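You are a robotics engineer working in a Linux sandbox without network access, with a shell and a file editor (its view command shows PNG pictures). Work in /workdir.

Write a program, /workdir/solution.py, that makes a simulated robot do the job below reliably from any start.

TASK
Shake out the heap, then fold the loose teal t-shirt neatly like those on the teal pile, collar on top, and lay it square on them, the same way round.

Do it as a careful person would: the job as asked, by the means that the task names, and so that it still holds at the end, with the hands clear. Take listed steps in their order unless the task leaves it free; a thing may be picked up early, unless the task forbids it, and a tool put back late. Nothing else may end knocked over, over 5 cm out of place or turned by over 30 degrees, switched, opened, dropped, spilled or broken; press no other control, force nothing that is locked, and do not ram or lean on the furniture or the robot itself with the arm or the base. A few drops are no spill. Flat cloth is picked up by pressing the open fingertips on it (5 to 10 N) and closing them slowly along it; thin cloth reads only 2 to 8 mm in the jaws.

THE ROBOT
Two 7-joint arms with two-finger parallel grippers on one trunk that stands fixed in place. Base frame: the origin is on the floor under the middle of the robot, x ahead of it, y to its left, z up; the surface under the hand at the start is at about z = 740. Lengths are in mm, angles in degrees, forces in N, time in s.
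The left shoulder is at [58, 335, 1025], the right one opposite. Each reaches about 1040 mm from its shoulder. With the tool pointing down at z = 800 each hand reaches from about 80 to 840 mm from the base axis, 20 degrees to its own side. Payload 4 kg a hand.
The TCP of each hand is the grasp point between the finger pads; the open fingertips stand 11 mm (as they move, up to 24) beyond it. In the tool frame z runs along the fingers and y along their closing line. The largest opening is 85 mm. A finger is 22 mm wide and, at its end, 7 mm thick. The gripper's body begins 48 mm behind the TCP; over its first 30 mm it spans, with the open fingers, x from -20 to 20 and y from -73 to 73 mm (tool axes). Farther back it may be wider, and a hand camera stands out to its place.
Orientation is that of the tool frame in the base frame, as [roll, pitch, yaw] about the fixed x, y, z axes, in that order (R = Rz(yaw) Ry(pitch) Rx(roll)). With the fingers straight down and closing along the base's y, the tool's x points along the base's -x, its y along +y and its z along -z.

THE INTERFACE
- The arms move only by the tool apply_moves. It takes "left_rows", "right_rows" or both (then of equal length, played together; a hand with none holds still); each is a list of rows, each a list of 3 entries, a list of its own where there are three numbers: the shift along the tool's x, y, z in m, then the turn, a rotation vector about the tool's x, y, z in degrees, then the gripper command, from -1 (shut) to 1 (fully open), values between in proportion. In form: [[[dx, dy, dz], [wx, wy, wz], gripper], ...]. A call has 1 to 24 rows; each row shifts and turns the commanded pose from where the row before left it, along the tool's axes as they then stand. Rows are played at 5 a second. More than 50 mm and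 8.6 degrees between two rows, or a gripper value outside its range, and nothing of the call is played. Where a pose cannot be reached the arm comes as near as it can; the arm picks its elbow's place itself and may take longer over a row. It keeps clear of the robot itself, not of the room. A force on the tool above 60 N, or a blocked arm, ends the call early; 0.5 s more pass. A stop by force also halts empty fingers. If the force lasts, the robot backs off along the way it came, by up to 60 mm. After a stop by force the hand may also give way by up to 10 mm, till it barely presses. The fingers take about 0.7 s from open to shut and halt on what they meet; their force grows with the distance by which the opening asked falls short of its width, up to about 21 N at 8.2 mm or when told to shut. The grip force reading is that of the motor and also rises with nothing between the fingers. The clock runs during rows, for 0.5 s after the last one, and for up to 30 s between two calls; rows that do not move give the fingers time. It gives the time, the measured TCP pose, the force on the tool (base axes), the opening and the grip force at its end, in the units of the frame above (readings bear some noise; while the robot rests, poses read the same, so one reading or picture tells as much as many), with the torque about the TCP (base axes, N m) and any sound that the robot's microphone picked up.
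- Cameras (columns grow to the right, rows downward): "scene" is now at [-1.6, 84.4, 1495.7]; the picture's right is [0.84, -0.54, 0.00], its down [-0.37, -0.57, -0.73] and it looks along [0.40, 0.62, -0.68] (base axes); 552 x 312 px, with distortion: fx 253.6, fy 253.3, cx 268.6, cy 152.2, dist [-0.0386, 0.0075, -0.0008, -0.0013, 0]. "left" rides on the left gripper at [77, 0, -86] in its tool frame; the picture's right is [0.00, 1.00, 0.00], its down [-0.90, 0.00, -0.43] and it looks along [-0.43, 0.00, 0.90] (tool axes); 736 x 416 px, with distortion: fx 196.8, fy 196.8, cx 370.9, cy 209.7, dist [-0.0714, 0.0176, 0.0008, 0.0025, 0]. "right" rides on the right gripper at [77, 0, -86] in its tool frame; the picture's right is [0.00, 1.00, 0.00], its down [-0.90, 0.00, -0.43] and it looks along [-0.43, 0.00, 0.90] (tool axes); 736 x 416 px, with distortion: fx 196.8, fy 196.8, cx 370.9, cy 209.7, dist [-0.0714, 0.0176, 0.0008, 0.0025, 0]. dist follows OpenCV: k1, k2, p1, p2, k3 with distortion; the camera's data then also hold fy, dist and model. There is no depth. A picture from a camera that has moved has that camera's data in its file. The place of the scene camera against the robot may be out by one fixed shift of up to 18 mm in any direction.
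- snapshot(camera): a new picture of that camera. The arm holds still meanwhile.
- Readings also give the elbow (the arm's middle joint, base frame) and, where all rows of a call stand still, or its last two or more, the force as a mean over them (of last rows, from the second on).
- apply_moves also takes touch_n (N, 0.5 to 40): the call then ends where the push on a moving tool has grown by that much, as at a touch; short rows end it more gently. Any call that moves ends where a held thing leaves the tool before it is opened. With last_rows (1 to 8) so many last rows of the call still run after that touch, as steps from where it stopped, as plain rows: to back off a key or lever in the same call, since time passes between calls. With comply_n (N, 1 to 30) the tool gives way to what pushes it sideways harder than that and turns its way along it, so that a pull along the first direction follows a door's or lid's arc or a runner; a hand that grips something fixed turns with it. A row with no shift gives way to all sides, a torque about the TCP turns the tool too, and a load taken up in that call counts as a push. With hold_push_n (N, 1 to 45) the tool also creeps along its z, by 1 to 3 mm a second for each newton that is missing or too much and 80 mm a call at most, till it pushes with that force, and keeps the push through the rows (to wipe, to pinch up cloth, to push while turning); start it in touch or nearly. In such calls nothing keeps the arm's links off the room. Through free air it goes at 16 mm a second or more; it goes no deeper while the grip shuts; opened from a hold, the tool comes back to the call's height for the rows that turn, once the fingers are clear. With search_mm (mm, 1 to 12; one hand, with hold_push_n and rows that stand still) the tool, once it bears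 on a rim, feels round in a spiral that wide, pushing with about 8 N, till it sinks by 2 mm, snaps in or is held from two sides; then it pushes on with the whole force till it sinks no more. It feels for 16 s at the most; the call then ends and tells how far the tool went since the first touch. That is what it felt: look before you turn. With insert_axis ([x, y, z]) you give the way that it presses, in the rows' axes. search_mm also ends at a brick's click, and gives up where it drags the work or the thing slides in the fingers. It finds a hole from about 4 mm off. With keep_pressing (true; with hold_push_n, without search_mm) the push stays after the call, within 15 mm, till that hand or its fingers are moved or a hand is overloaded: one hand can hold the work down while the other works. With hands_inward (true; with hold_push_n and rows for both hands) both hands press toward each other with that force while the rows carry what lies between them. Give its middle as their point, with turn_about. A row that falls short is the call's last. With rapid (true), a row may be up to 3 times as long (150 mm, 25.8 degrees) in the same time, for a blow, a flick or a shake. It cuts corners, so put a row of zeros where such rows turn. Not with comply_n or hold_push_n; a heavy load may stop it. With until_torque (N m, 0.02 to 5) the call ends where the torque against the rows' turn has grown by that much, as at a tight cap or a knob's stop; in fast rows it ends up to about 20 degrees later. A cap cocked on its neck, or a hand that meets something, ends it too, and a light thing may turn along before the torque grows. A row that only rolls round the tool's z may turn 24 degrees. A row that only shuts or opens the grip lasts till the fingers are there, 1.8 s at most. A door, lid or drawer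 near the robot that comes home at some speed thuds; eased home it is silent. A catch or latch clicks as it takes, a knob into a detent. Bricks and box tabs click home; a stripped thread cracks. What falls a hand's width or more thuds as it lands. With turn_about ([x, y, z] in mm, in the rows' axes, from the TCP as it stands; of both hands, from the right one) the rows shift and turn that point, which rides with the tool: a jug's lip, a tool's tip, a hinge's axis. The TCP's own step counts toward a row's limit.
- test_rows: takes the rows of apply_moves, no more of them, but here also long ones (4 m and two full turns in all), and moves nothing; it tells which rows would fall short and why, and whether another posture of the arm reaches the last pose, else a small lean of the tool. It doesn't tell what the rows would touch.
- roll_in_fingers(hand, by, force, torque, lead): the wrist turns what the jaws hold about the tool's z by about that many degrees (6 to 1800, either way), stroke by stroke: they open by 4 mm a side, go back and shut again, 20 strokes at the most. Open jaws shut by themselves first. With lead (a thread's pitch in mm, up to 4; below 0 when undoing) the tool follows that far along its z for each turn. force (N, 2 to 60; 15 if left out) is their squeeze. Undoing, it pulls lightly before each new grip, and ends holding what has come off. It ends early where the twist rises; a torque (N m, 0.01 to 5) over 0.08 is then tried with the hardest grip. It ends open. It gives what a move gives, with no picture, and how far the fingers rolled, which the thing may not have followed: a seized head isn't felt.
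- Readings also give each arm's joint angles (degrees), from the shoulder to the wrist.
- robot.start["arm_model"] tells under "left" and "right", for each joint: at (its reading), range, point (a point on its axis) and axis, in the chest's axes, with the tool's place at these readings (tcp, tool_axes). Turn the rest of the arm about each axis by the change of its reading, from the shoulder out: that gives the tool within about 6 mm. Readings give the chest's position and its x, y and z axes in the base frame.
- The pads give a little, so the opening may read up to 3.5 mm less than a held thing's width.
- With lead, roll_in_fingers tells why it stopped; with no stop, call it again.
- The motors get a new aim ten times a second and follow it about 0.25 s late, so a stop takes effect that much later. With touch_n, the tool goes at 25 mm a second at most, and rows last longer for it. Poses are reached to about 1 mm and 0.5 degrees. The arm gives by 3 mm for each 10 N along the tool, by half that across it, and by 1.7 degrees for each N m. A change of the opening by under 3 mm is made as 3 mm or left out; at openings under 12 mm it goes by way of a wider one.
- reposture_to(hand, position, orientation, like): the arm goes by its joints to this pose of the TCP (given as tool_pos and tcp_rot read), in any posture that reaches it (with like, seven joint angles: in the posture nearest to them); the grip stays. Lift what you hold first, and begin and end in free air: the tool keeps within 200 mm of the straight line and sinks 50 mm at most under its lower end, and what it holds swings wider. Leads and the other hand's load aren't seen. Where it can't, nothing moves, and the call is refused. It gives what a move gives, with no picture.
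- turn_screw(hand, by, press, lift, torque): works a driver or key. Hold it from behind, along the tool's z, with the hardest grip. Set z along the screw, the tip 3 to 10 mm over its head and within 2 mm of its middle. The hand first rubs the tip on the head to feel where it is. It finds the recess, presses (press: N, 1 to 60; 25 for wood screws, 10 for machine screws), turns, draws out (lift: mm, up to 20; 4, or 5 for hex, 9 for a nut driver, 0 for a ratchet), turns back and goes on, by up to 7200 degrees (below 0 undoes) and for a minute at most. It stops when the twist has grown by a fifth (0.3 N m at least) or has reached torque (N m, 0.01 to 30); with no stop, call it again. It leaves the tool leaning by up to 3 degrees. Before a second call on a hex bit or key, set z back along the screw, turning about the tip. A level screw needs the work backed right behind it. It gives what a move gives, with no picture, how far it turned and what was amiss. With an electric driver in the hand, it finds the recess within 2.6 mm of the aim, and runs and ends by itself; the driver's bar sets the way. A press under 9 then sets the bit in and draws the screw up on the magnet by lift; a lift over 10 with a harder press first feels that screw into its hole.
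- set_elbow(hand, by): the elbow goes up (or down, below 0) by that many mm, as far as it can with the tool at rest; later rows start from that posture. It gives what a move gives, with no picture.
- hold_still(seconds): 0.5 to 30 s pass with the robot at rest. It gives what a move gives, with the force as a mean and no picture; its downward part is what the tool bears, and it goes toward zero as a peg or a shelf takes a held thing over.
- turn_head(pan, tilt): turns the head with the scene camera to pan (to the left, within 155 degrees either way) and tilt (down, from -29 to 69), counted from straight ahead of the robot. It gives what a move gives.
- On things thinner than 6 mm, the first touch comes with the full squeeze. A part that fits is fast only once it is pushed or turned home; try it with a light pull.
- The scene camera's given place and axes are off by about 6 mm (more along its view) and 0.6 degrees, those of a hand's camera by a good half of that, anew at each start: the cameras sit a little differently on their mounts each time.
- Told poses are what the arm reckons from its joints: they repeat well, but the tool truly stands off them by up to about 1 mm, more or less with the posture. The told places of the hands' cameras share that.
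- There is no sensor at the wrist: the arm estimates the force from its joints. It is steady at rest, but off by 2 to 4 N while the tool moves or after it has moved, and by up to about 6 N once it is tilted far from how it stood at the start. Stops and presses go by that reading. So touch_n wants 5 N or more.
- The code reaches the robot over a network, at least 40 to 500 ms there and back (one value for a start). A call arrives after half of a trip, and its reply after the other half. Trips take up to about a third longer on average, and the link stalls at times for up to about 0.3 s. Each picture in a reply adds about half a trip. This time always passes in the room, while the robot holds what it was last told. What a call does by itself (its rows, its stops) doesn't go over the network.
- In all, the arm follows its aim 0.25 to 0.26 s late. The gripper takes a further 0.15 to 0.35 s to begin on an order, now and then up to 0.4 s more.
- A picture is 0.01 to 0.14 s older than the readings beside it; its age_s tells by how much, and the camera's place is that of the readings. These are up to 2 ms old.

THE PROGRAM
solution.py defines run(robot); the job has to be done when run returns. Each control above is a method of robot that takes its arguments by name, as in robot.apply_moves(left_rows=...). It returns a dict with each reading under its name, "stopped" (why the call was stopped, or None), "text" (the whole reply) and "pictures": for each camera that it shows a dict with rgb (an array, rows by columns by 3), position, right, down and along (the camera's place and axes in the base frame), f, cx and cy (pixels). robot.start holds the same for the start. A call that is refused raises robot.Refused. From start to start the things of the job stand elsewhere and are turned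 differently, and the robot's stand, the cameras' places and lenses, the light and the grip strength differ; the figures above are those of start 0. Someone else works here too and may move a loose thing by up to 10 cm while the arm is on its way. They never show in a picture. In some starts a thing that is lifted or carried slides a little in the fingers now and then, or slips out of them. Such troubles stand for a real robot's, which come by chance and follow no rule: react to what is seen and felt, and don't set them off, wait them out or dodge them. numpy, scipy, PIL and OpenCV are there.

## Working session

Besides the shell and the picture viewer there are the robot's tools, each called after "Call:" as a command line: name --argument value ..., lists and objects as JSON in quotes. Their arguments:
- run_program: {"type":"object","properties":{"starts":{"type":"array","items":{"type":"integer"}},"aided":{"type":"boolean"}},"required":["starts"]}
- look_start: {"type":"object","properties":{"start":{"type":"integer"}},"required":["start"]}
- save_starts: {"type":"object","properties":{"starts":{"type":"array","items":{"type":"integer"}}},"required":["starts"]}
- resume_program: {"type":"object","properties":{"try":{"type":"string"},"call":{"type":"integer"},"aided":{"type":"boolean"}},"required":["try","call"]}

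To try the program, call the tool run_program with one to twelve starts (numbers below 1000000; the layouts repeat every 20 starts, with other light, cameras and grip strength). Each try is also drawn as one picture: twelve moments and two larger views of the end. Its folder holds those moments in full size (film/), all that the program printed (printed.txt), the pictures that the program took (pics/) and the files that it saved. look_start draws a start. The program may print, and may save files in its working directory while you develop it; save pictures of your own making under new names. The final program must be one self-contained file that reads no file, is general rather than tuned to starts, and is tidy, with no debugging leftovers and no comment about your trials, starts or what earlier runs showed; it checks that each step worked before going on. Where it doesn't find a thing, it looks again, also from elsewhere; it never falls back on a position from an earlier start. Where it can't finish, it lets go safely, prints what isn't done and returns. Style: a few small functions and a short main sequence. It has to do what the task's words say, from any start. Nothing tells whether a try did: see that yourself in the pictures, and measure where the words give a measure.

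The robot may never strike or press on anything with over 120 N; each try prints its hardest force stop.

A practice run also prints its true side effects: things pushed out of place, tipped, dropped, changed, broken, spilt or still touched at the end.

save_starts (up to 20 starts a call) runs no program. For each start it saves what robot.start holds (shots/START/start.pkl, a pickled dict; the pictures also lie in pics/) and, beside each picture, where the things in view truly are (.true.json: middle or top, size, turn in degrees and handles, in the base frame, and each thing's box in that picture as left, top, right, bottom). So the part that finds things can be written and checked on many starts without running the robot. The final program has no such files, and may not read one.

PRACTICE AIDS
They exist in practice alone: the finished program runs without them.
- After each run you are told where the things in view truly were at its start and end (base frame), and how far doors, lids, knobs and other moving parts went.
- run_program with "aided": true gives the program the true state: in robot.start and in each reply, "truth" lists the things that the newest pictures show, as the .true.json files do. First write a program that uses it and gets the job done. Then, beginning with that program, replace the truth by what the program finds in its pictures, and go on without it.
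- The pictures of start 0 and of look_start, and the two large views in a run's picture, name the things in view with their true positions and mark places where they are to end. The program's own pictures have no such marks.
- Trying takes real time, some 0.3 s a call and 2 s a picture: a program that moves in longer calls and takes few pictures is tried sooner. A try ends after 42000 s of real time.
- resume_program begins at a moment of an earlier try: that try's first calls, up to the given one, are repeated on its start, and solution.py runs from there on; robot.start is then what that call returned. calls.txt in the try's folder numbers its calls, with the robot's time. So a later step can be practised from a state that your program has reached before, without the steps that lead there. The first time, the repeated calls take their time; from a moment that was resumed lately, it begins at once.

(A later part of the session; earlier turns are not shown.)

View /tmp/a.jpg

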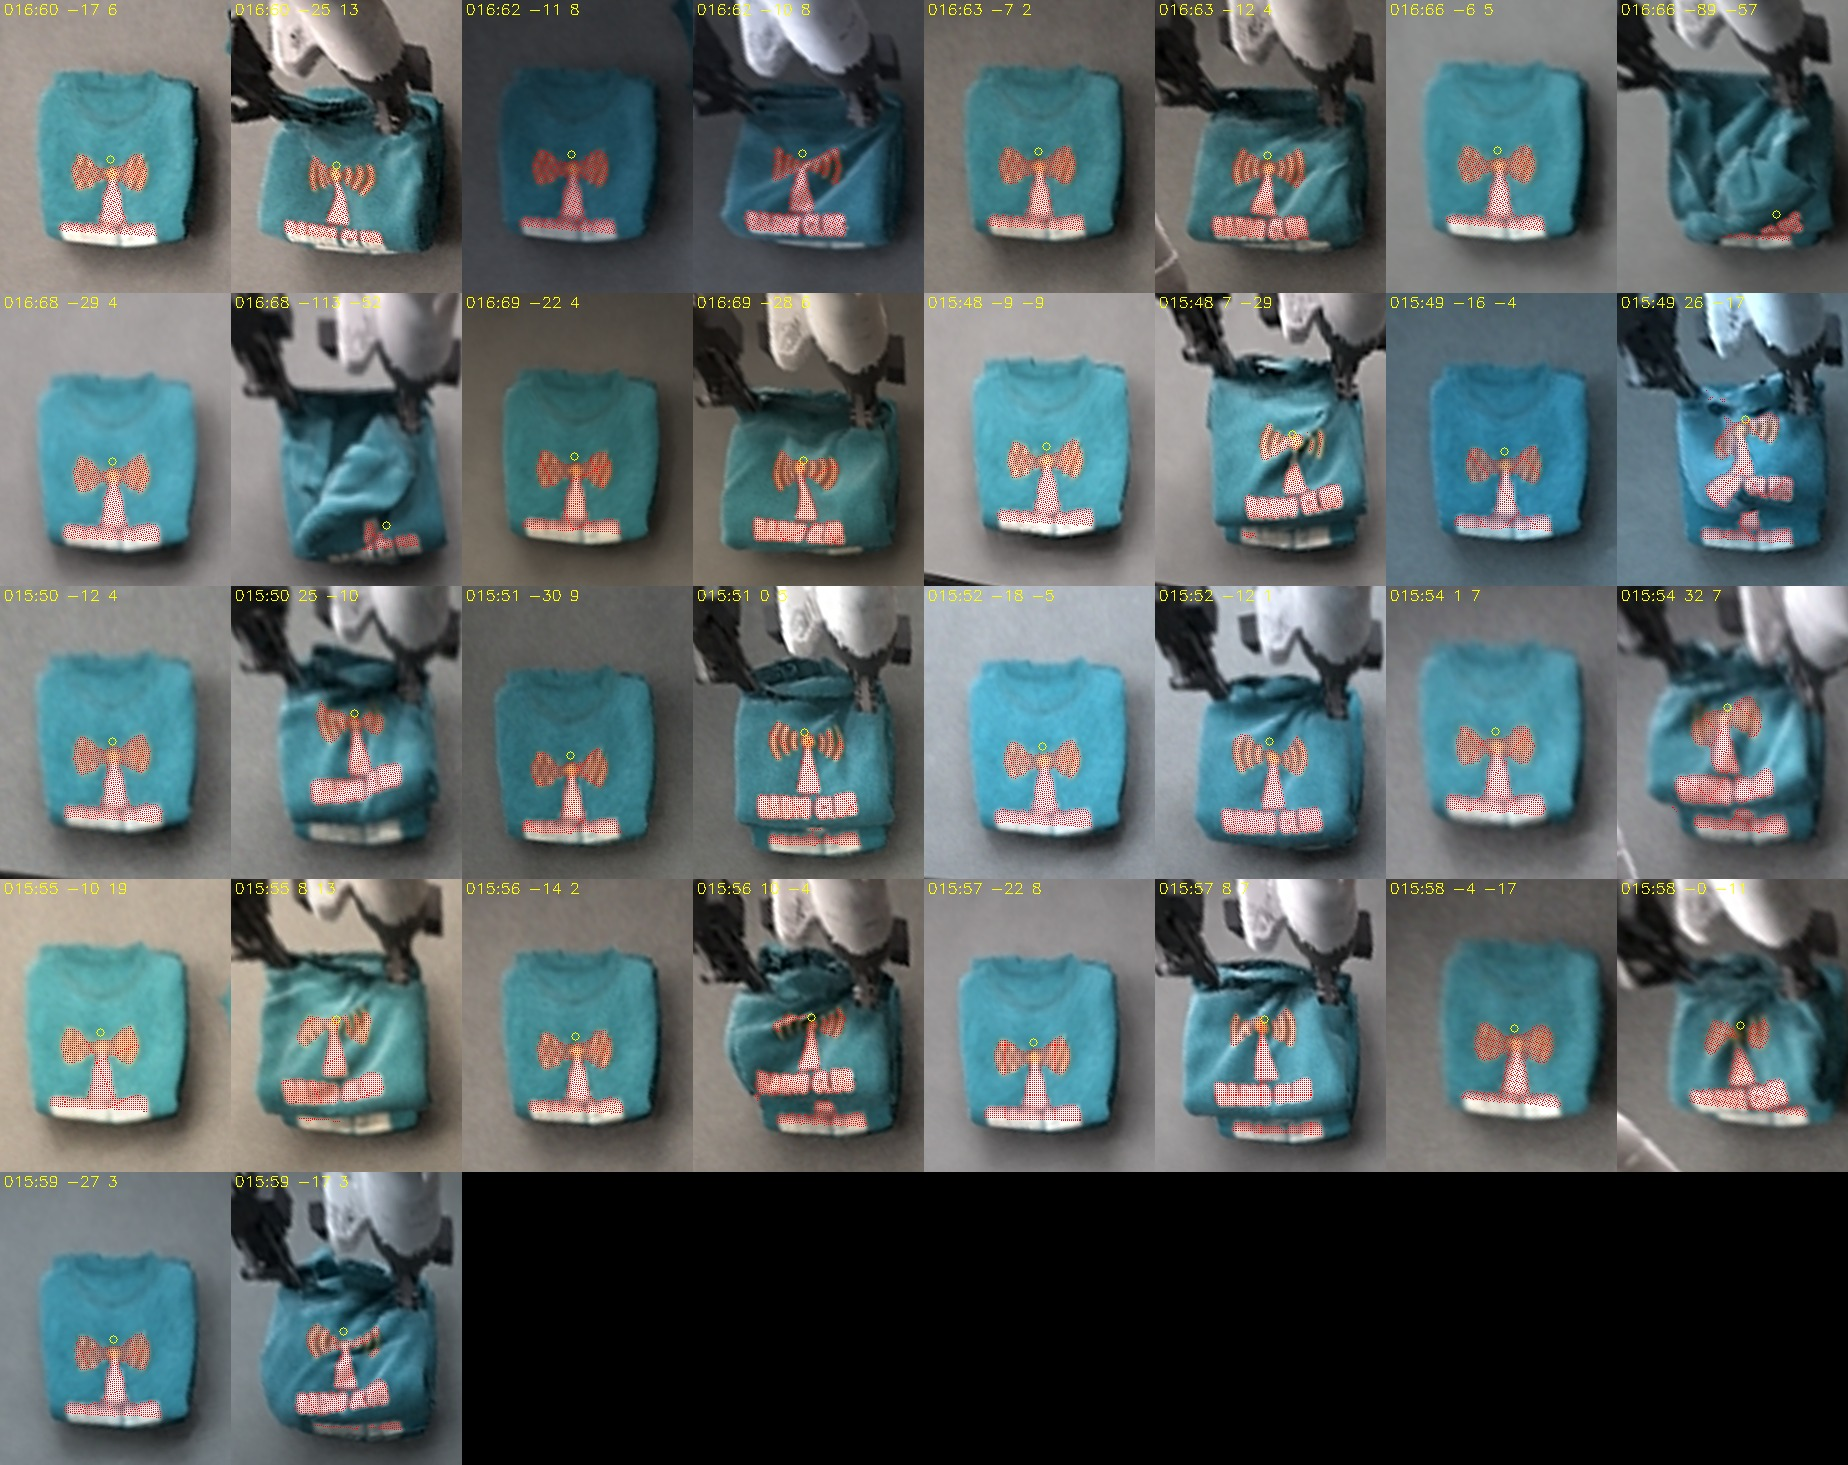

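```bash
cd /workdir/dev; ls; cat b.sh r.sh x1.py; wc -l main.py hook.py
```

```text
ac.py
ac2.py
b.sh
cat.sh
cloth.py
db.py
dv.py
e1.py
e2.py
ev.py
ev2.py
ev3.py
exp1.py
exp2.py
exp3.py
exp4.py
exp5.py
fake.py
fin.py
geo.py
hook.py
hp.py
jit.py
kin.py
ln.py
lv.py
main.py
main_r010.py
main_r012.py
main_r013.py
main_r014.py
main_r015.py
main_r016.py
main_v0.py
ob.py
ov.py
ov0.jpg
ov1.jpg
ov2.jpg
ov3.jpg
par.log
pk.py
pv.py
pw.py
r.sh
raw.py
rel.py
rel2.py
rig.py
sd.py
sf.py
sg.py
sim.py
sl.py
sp.py
sq.py
st.py
st2.py
st3.py
strip.py
t.jpg
t1.py
t2.py
t3.py
t4.py
t5.py
t6.py
tl.py
tv.py
two.sh
vv.py
wl.py
x1.py
x1_r010.py
x1_r012.py
x1_r013.py
x1_r014.py
x1_r015.py
x1_r016.py
x2.py
x3.py
x4.py
cd /workdir/dev; cat main.py hook.py ${1:-x1.py} > /tmp/p.py
# r.sh N.. : local runs, two at a time
cd /workdir/dev; for n in "$@"; do rm -rf /tmp/sim/start$n; done
printf '%s\n' "$@" | xargs -P 2 -I{} sh -c 'python sim.py /tmp/p.py {} > /tmp/o{}.txt 2>&1'
for n in "$@"; do tail -n ${T:-6} /tmp/o$n.txt | cut -c1-130; done; python strip.py /tmp/sim/start%s "$@"


real_run = run
def run(robot):
    global LAST_RETRY, LAST_LAY, lay_flat, HEM_GOAL, OPEN_DEPTH, luck, open_up, side_hold
    if os.environ.get('LAYERS'): HEM_GOAL = 467
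    OPEN_DEPTH = [47, 52][START % 2]
    LAST_RETRY, LAST_LAY = 0, float(os.environ.get('T', 350))
    Arms.may_retry = lambda s: SEEN['phase'] == 'lay' and s.state['time'] < LAST_LAY - 55
    log('VARIANT', OPEN_DEPTH)
    rng = np.random.default_rng(START); plain_open = open_up
    def open_up(*a):
        SEEN['luck'] = rng.uniform(-1, 1, 3) * (45, 15, 25); return plain_open(*a)
    luck = lambda i: SEEN['luck'][i]
    plain = lay_flat
    def lay_flat(*a):
        if SEEN.get('phase') == 'fold' and r.t > 270: raise Trouble('no time for another attempt')
        SEEN['phase'] = 'lay'
        found = plain(*a); SEEN['phase'] = 'fold'; log('FLAT', SEEN['n']); return found
    r = SEEN['robot'] = Logged(robot)
    try: real_run(r)
    except Exception:
        import traceback; log(traceback.format_exc())
  967 main.py
   42 hook.py
 1009 total
```

```bash
cd /workdir/dev; sed -n 1,420p main.py
```

```text
"""Shakes out a t-shirt, folds it and lays it on the pile of folded ones."""
import cv2
import numpy as np
from numpy.linalg import norm
from scipy.interpolate import CubicHermiteSpline
from scipy.spatial.transform import Rotation

HANDS = ('left', 'right')
SHOULDER = {'left': np.array([58., 335., 1025.]), 'right': np.array([58., -335., 1025.])}
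UPPER_ARM, FOREARM, HAND = 421, 314, 325       # HAND: from the wrist to the fingertips
ELBOW_WAY = np.array([-.08, .22, 1])           # the elbows stand up and a little to the left
ROOM = np.array([88] * 9 + [78, 66, 57, 52])   # wanted round the points of an arm's skeleton
DOWN = Rotation.from_euler('xyz', [180, 0, 180], degrees=True)
TABLE = 740.5
MIDDLE = 192                                   # y of the work spot, which both hands reach
MARGIN = 147                                   # from the pile's middle to where other things may begin
CELL, CORNER = 2.5, np.array([200., -180.])    # grid of the top views


def mirrored(half):
    return np.array(half + [(x, -y) for x, y in half[::-1]], float)


# Outlines of the shirt: x runs from the hem to the collar, y across.
SHIRT = mirrored([(0, 174), (288, 174), (280, 215), (358, 268), (432, 145), (472, 55), (460, 25)])
BODY = mirrored([(0, 125), (30, 156), (288, 160), (348, 235), (428, 135), (468, 55), (458, 25)])
TRUNK = mirrored([(0, 174), (220, 174)])
STRIP = mirrored([(0, 100), (450, 104), (472, 55), (460, 25)])
PACKET = mirrored([(-120, 60), (-114, 93), (-20, 104), (90, 103), (104, 85), (113, 55)])
LENGTH, WIDTH, PILE_HEIGHT = 236, 208, 41
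COLLAR = 464                                   # mean x of the collar end
NIP = 26                                       # how much of an edge a pinch gathers
LAST_RETRY, LAST_LAY = 520, 720                # times after which no fresh attempt, and no lay, is begun


class Trouble(Exception):
    """A step cannot be done."""


def unit(vector):
    return vector / np.maximum(norm(vector, axis=-1, keepdims=True), 1e-9)


def heading(vector):
    return np.degrees(np.arctan2(vector[1], vector[0]))


def turned(points, angle):
    c, s = np.cos(np.radians(angle)), np.sin(np.radians(angle))
    return np.asarray(points, float) @ np.array([[c, s], [-s, c]])


def placed(points, pose):
    return turned(points, pose[2]) + pose[:2]


def local(points, pose):
    return turned(points - pose[:2], -pose[2])


# ---------------------------------------------------------------- arms

def finger_length(opening):
    """How far the fingertips stand beyond the TCP."""
    return np.sqrt(57.15 ** 2 - (opening / 2 - 5) ** 2) - 33.15


def pointing(leans):
    """The way the fingers point. A lean is a level vector, as long as the tilt in degrees."""
    tilt = np.radians(norm(leans, axis=1, keepdims=True))
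    return np.hstack([np.radians(leans) * np.sinc(tilt / np.pi), -np.cos(tilt)])


def level(angles):
    return np.stack([np.cos(np.radians(angles)), np.sin(np.radians(angles))], axis=-1)


def strain(hand, tip, leans):
    """How awkward it is for an arm to reach a point with each of some leans."""
    wrists = tip - HAND * pointing(leans) - SHOULDER[hand]
    cramped = 340 + max(wrists[:, 2].max(), 0) / 4 - norm(wrists[:, :2], axis=1)
    return (np.radians(norm(leans, axis=1)) ** 2 + (np.maximum(norm(wrists, axis=1) - 665, 0) / 45) ** 2
            + (np.maximum(cramped, 0) / 130) ** 2)


def easy_lean(hand, tip):
    leans = np.arange(-35, 66, .25)[:, None] * unit(tip[:2] - SHOULDER[hand][:2])
    return leans[np.argmin(strain(hand, tip[:3], leans))]


def skeleton(hand, tip, yaws, leans):
    """Points along an arm with its elbow up, and its camera, for each yaw and lean."""
    wrist, palm = tip - HAND * pointing(leans), tip - 110 * pointing(leans)
    out, far = unit(wrist - SHOULDER[hand]), norm(wrist - SHOULDER[hand], axis=1, keepdims=True)
    along = np.minimum((far ** 2 + UPPER_ARM ** 2 - FOREARM ** 2) / (2 * far), UPPER_ARM)
    up = unit(ELBOW_WAY - out * (out @ ELBOW_WAY)[:, None])
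    elbow = SHOULDER[hand] + along * out + np.sqrt(UPPER_ARM ** 2 - along ** 2) * up
    camera = palm - np.pad(77 * level(yaws), ((0, 0), (0, 1)))
    return np.stack([*np.linspace(SHOULDER[hand], elbow, 5), *np.linspace(elbow, wrist, 5)[1:],
                     *np.linspace(wrist, palm, 4)[1:], camera], axis=1)


def postures(choices):
    """Of each hand's (tip, yaws, leans, costs) the yaw and lean that keep the arms apart, and the cost."""
    bones = {hand: skeleton(hand, *choice[:3]) for hand, choice in choices.items()}
    costs = {hand: strain(hand, tip, leans) + cost for hand, (tip, _, leans, cost) in choices.items()}
    picks, crowding = {hand: np.argmin(cost) for hand, cost in costs.items()}, 0
    for softness in (160, 70, 40) if len(choices) == 2 else ():
        for hand, other in (HANDS, HANDS[::-1]):
            gaps = norm(bones[hand][:, :, None] - bones[other][picks[other]], axis=3) - ROOM - ROOM[:, None]
            crowded = (np.minimum(gaps.min((1, 2)), 0) / softness) ** 2
            picks[hand] = np.argmin(costs[hand] + crowded)
            crowding = crowded[picks[hand]]
        if crowding == 0:
            break
    return ({hand: (choices[hand][1][i], choices[hand][2][i]) for hand, i in picks.items()},
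            crowding + sum(costs[hand][i] for hand, i in picks.items()))


def spot(hand, xy, height, yaw=-180, opening=0, lean=None):
    """A waypoint: fingertip place, yaw, opening, and lean beyond the easy one."""
    tip = np.array([*xy, TABLE + height])
    bearing = heading(tip - SHOULDER[hand])
    extra = (0, 0) if lean is None else lean - easy_lean(hand, tip)
    return np.array([*tip, np.clip(yaw, bearing - 340, bearing - 20), opening, *extra])


def shifted(way, xy=(0, 0), up=0, opening=None):
    way = way + [*xy, up, 0, 0, 0, 0]
    way[4] = way[4] if opening is None else opening
    return way


def clear_of(hand, way):
    """A waypoint above another one, and off to the hand's own side."""
    return shifted(way, (0, 70 if hand == 'left' else -70), 125)


def tool_pose(hand, way):
    lean = easy_lean(hand, way) + way[5:]
    turn = (Rotation.from_rotvec([lean[1], -lean[0], 0], degrees=True)
            * Rotation.from_euler('z', way[3], degrees=True) * DOWN)
    return way[:3] - turn.apply([0, 0, finger_length(way[4])]), turn


class Arms:
    """Plays waypoints on both arms and keeps track of the commanded poses."""

    def __init__(self, robot):
        self.robot, self.state = robot, robot.start
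        self.aim = {hand: self.measured(hand, -160, 85) for hand in HANDS}

    def measured(self, hand, near_yaw, opening):
        turn = Rotation.from_euler('xyz', self.state[hand + '_tcp_rot'], degrees=True)
        axis = turn.apply([0, 0, 1.])
        lean = unit(axis[:2]) * np.degrees(np.arccos(np.clip(-axis[2], -1, 1)))
        upright = Rotation.from_rotvec([-lean[1], lean[0], 0], degrees=True) * turn * DOWN.inv()
        yaw = (upright.as_rotvec(degrees=True)[2] - near_yaw + 180) % 360 - 180 + near_yaw
        tip = self.state[hand + '_tool_pos'] + axis * finger_length(opening)
        return np.array([*tip, yaw, opening, *(lean - easy_lean(hand, tip))])

    def holding(self, hands=HANDS, least=0.8):
        return all(self.state[hand + '_grip_width'] > least for hand in hands)

    def may_retry(self):
        return self.state['time'] < LAST_RETRY

    def push(self, hand):
        return self.state[hand + '_wrist_force'][2]

    def tips(self):
        """Where the left and the right fingertips are: x, y and height."""
        return np.array([self.aim[hand][:3] - (0, 0, TABLE) for hand in HANDS])

    def raise_elbows(self):
        """Brings elbows that have drifted to one side back over their arms."""
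        for hand in HANDS * 2:
            aside = turned(self.state[hand + '_elbow'][:2] - SHOULDER[hand][:2], -heading(self.aim[hand][:3] - SHOULDER[hand]))
            if abs(aside[1]) > 55:
                self.state = self.robot.set_elbow(hand=hand, by=100)

    def rows(self, hand, start, end, count):
        ways = np.linspace(start, end, count + 1)
        poses = [tool_pose(hand, way) for way in ways]
        return [[(turn.inv().apply(there - here) / 1000).round(6).tolist(),
                 (turn.inv() * next_turn).as_rotvec(degrees=True).round(4).tolist(),
                 float(np.clip(way[4] / 42.5 - 1, -1, 1))]
                for (here, turn), (there, next_turn), way in zip(poses, poses[1:], ways[1:])]

    def plan(self, ways, step, grip_step):
        """The rows that lead through the waypoints, with the aims after each."""
        at, plan = self.aim, []
        limits = np.array([step / 1000, 12 if step > 49 else 8.4])
        for ends in zip(*ways.values()):
            ends = dict(zip(ways, ends))
            count, need = 0, max(1, *(abs(ends[h][4] - at[h][4]) / grip_step for h in ways))
            while need > count:
                count = int(np.ceil(need))
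                rows = {h: self.rows(h, at[h], ends[h], count) for h in ways}
                need = count * max((norm(row[:2], axis=1) / limits).max() for h in ways for row in rows[h])
            plan += [{h: (rows[h][i], at[h] + (ends[h] - at[h]) * (i + 1) / count) for h in ways}
                     for i in range(count)]
            at = ends
        return plan

    def move(self, ways, step=80, grip_step=85, **options):
        """Moves hands together through their waypoints; tells whether nothing stopped them."""
        if step > 49:
            options['rapid'] = True
        plan = self.plan(ways, step, grip_step)
        while plan:
            part, plan = plan[:24], plan[24:]
            self.state = self.robot.apply_moves(**{h + '_rows': [p[h][0] for p in part] for h in ways}, **options)
            for hand in ways:
                aim = part[-1][hand][1]
                now = self.measured(hand, aim[3], aim[4])
                resting = aim[2] < TABLE + 25 and norm(now[:4] - aim[:4]) < 9
                self.aim[hand] = aim if resting and not self.state['stopped'] else now
            if self.state['stopped']:
                return False
        return True

    def reach(self, ways, **options):
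        """As move, but tries once more after a stop; tells whether the hands got there."""
        if not self.move(ways, **options):
            self.move({hand: way[-1:] for hand, way in ways.items()}, **options)
        return all(norm(self.aim[hand][:3] - way[-1][:3]) < 12 for hand, way in ways.items())


# ---------------------------------------------------------------- seeing

def top_view(picture, height):
    """The picture as seen from straight above, on a level plane; rows run along y."""
    x, y = np.meshgrid(np.arange(350) * CELL + CORNER[0], np.arange(560) * CELL + CORNER[1])
    rays = np.dstack([x, y, np.full(x.shape, TABLE + height)]) - picture['position']
    depth = np.maximum(rays @ picture['along'], 1)
    u, v = rays @ picture['right'] / depth, rays @ picture['down'] / depth
    k1, k2, p1, p2, k3 = picture['dist']
    r2 = u * u + v * v
    gain = 1 + r2 * (k1 + r2 * (k2 + r2 * k3))
    cols = (u * gain + 2 * p1 * u * v + p2 * (r2 + 2 * u * u)) * picture['f'] + picture['cx']
    rows = (v * gain + 2 * p2 * u * v + p1 * (r2 + 2 * v * v)) * picture['fy'] + picture['cy']
    return cv2.remap(picture['rgb'], np.float32(cols), np.float32(rows), cv2.INTER_LINEAR)


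def disc(radius):
    size = 2 * round(radius / CELL) + 1
    return cv2.getStructuringElement(cv2.MORPH_ELLIPSE, (size, size))


def outlines(mask):
    return cv2.findContours(mask, cv2.RETR_EXTERNAL, cv2.CHAIN_APPROX_NONE)[0]


def points_of(mask):
    return np.argwhere(mask)[:, ::-1] * CELL + CORNER


def main_cluster(mask):
    """The largest group of marks that lie close together."""
    labels = cv2.connectedComponents(cv2.dilate(mask, disc(10)))[1] * mask
    return labels == np.argmax(np.bincount(labels.ravel(), minlength=2)[1:]) + 1


class Patch:
    """One piece of teal cloth in a top view: its rim, its inside and its print, as points."""

    def __init__(self, contour, printed):
        mask = cv2.drawContours(np.zeros(printed.shape, np.uint8), [contour], 0, 1, -1)
        self.rim = max(outlines(mask), key=len)[:, 0] * CELL + CORNER
        self.inside = points_of(mask)
        self.print = points_of(main_cluster(cv2.erode(mask, disc(8)) & printed))
        self.centre = self.inside.mean(0)
        self.area = len(self.inside) * CELL ** 2
        self.face_up = len(self.print) * CELL ** 2 > 700

    def corner(self, near, outward):
        """The point of the rim around a place that juts out farthest in a direction."""
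        away = norm(self.rim - near, axis=1)
        jut = self.rim @ unit(outward) - 0.25 * away
        return self.rim[np.argmax(np.where(away < max(60, away.min() + 15), jut, -np.inf))]

    def inward(self, point):
        return unit(self.inside[norm(self.inside - point, axis=1) < 45].mean(0) - point)

    def sides(self, pose, x):
        """The least and the greatest y of the rim around an x, in the frame of a pose."""
        rim = local(self.rim, pose)
        away = np.abs(rim[:, 0] - x)
        return np.percentile(rim[away < away.min() + 15, 1], [15, 85])

    def ends(self, pose, way, places):
        """The x of the hem end (way -1) or the collar end (1) at some y, in the frame of a pose."""
        rim = local(self.rim, pose)
        return np.array([rim[np.argmax(way * rim[:, 0] - 10 * np.maximum(np.abs(rim[:, 1] - y) - 5, 0)), 0]
                         for y in places])


def colours(picture, height):
    """The masks of what is teal and of what is light in the top view of a picture."""
    view = top_view(picture, height).astype(np.float32)
    grey = np.median(view[view.min(2) > 30], axis=0)
    red, green, blue = cv2.split(cv2.GaussianBlur(view * (grey.mean() / grey), (0, 0), 0.8))
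    cyan = (green + blue) / 2
    teal = cv2.morphologyEx(np.uint8(cyan - red > 0.26 * cyan + 4), cv2.MORPH_OPEN, disc(3))
    return teal, (teal == 0) & (red > (1.7 * np.median(red[teal > 0]) if teal.any() else 255))


def patches(picture, height=3, folded=False, least=-np.inf, most=np.inf):
    """The teal things between two y. The print of a folded shirt runs to its edge, so its hull is taken."""
    teal, printed = colours(picture, height)
    y = np.arange(len(teal)) * CELL + CORNER[1]
    teal[(y < least) | (y > most)] = 0
    found = [c for c in outlines(cv2.morphologyEx(teal, cv2.MORPH_CLOSE, disc(8))) if cv2.contourArea(c) * CELL ** 2 > 9000]
    return [Patch(cv2.convexHull(c) if folded else c, printed) for c in found]


def distance_map(outline):
    """Distance from an outline, above zero outside of it, on a grid of 2 mm round the origin."""
    mask = cv2.fillPoly(np.zeros((800, 800), np.uint8), [np.int32(np.round(outline / 2 + 400))], 1)
    return 2 * (cv2.distanceTransform(1 - mask, cv2.DIST_L2, 5) - cv2.distanceTransform(mask, cv2.DIST_L2, 5))


def read_map(grid, points):
    index = np.clip(np.int32(points / 2 + 400.5), 0, 799)
    return grid[index[..., 1], index[..., 0]]


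def fit(patch, outline, guess=None):
    """The pose (x, y, angle) at which an outline follows most of a patch's rim, and that share."""
    gaps = distance_map(outline)
    middle = np.argwhere(gaps < 0)[:, ::-1].mean(0) * 2 - 800
    rim = patch.rim[::max(1, len(patch.rim) // 150)]
    centre, angle = (patch.centre, 0) if guess is None else (placed(middle, guess), guess[2])
    for step, turns in ((16, np.arange(0, 360, 5) if guess is None else np.arange(-15, 16, 5)),
                        (5, np.arange(-6, 7, 1.5)), (1.5, np.arange(-2, 2.1, .5))):
        reward = np.exp(-(gaps / (9 + step)) ** 2) - np.clip(gaps / 60 - .15, 0, .6)
        shifts = np.mgrid[-5:6, -5:6].reshape(2, -1).T * step
        scores = np.array([read_map(reward, turned(rim - centre - shifts[:, None], -angle - turn) + middle).mean(1)
                           for turn in turns])
        i, j = np.unravel_index(np.argmax(scores), scores.shape)
        centre, angle = centre + shifts[j], angle + turns[i]
    return np.array([*(centre - turned(middle, angle)), (angle + 180) % 360 - 180]), scores.max()


def misfit(patch, outline, pose):
    """How far a patch sticks out of an outline, and how far it falls short of it."""
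    edge = np.concatenate([np.linspace(a, b, 12) for a, b in zip(outline, np.roll(outline, 1, 0))])
    return (read_map(distance_map(outline), local(patch.rim, pose)).max(),
            read_map(distance_map(local(patch.rim, pose)), edge).max())


def look(arms, over=(480, 230), height=500):
    """Takes the hands out of the way and a picture from above with the left one."""
    arms.reach({'left': [spot('left', over, height, -180, 85)],
                'right': [spot('right', (520, min(over[1] - 330, -130)), 230, -180, 85)]})
    arms.raise_elbows()
    return arms.robot.snapshot(camera='left')['pictures']['left']


def look_closely(arms, pose, height, least=-np.inf, most=np.inf):
    """The folded thing that lies nearest to a pose, or None."""
    found = patches(look(arms, pose[:2] - (35, 0), 330), height, True, least, most)
    return min(found, key=lambda patch: norm(patch.centre - pose[:2]), default=None)


def pile_pose(patch):
    """The pose of a folded shirt, its angle toward the collar; the print lies by the fold."""
    toward = heading(patch.centre - patch.print.mean(0))
    return fit(patch, PACKET, np.array([*patch.centre, toward]))[0]


def find_pile(arms, near=None, least=-np.inf, height=PILE_HEIGHT - 8):
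    """The pose of the teal thing that is most like a folded shirt with its print up, or None."""
    views = [((470, 520), 500), ((420, 680), 450), ((520, 300), 500)]
    for over, above in views if near is None else [(near[:2] - (25, 0), 330)] + views:
        found = [(p, pile_pose(p)) for p in patches(look(arms, over, above), height, True, least) if p.face_up]
        found = [(sum(misfit(p, PACKET, pose)), pose, p) for p, pose in found]
        error, pose, patch = min(found, key=lambda f: f[0], default=(np.inf, None, None))
        if error < 70:
            note('pile', patch, pose, PACKET, z=height, error=error)
            return pose
    return None


def find_shirt(arms, pile, height=3):
    """The largest teal thing to the right of the pile, or anywhere while the pile is not known."""
    for over in ((480, 230), (420, 150), (560, 400)):
        found = patches(look(arms, over), height, most=np.inf if pile is None else pile[1] - MARGIN + 12)
        if found:
            return max(found, key=lambda patch: patch.area)
    raise Trouble('the loose shirt is not to be seen')


# ---------------------------------------------------------------- handling cloth

def square_on(edges, yaws):
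    """Postures near given yaws in which level fingertips close across each (edge, inward), and their cost."""
    choices = {}
    for hand, (edge, inward), liked in zip(HANDS, edges, yaws):
        yaw, tilt = np.mgrid[-330:-29:5, -44:33:4].reshape(2, -1)
        yaw = yaw + heading(edge - SHOULDER[hand][:2])
        choices[hand] = (np.array([*(edge + 20 * inward), TABLE]), yaw, tilt[:, None] * level(yaw),
                         2.5 * (level(yaw) @ inward) ** 2 + ((yaw - liked) / 260) ** 2)
    return postures(choices)


def resting(lean):
    """The height of the fingertips' middle when their lower edge lies on the cloth."""
    return 3 + 11 * np.sin(np.radians(norm(lean)))


def nip(hand, edge, inward, yaw, lean, opening, depth, dip):
    """The open and the shut waypoint of a pinch whose inner finger stays at a depth inside of an edge.

    The outer finger does the gathering. With a dip it stands lower, and scoops up many layers."""
    closing, slope = turned([0, 1], yaw), opening / 2 * np.sin(np.radians(dip))
    closing *= closing @ inward
    way = spot(hand, edge + inward * depth - closing * opening / 2, resting(lean) + slope, yaw, opening,
               lean + dip * closing)
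```

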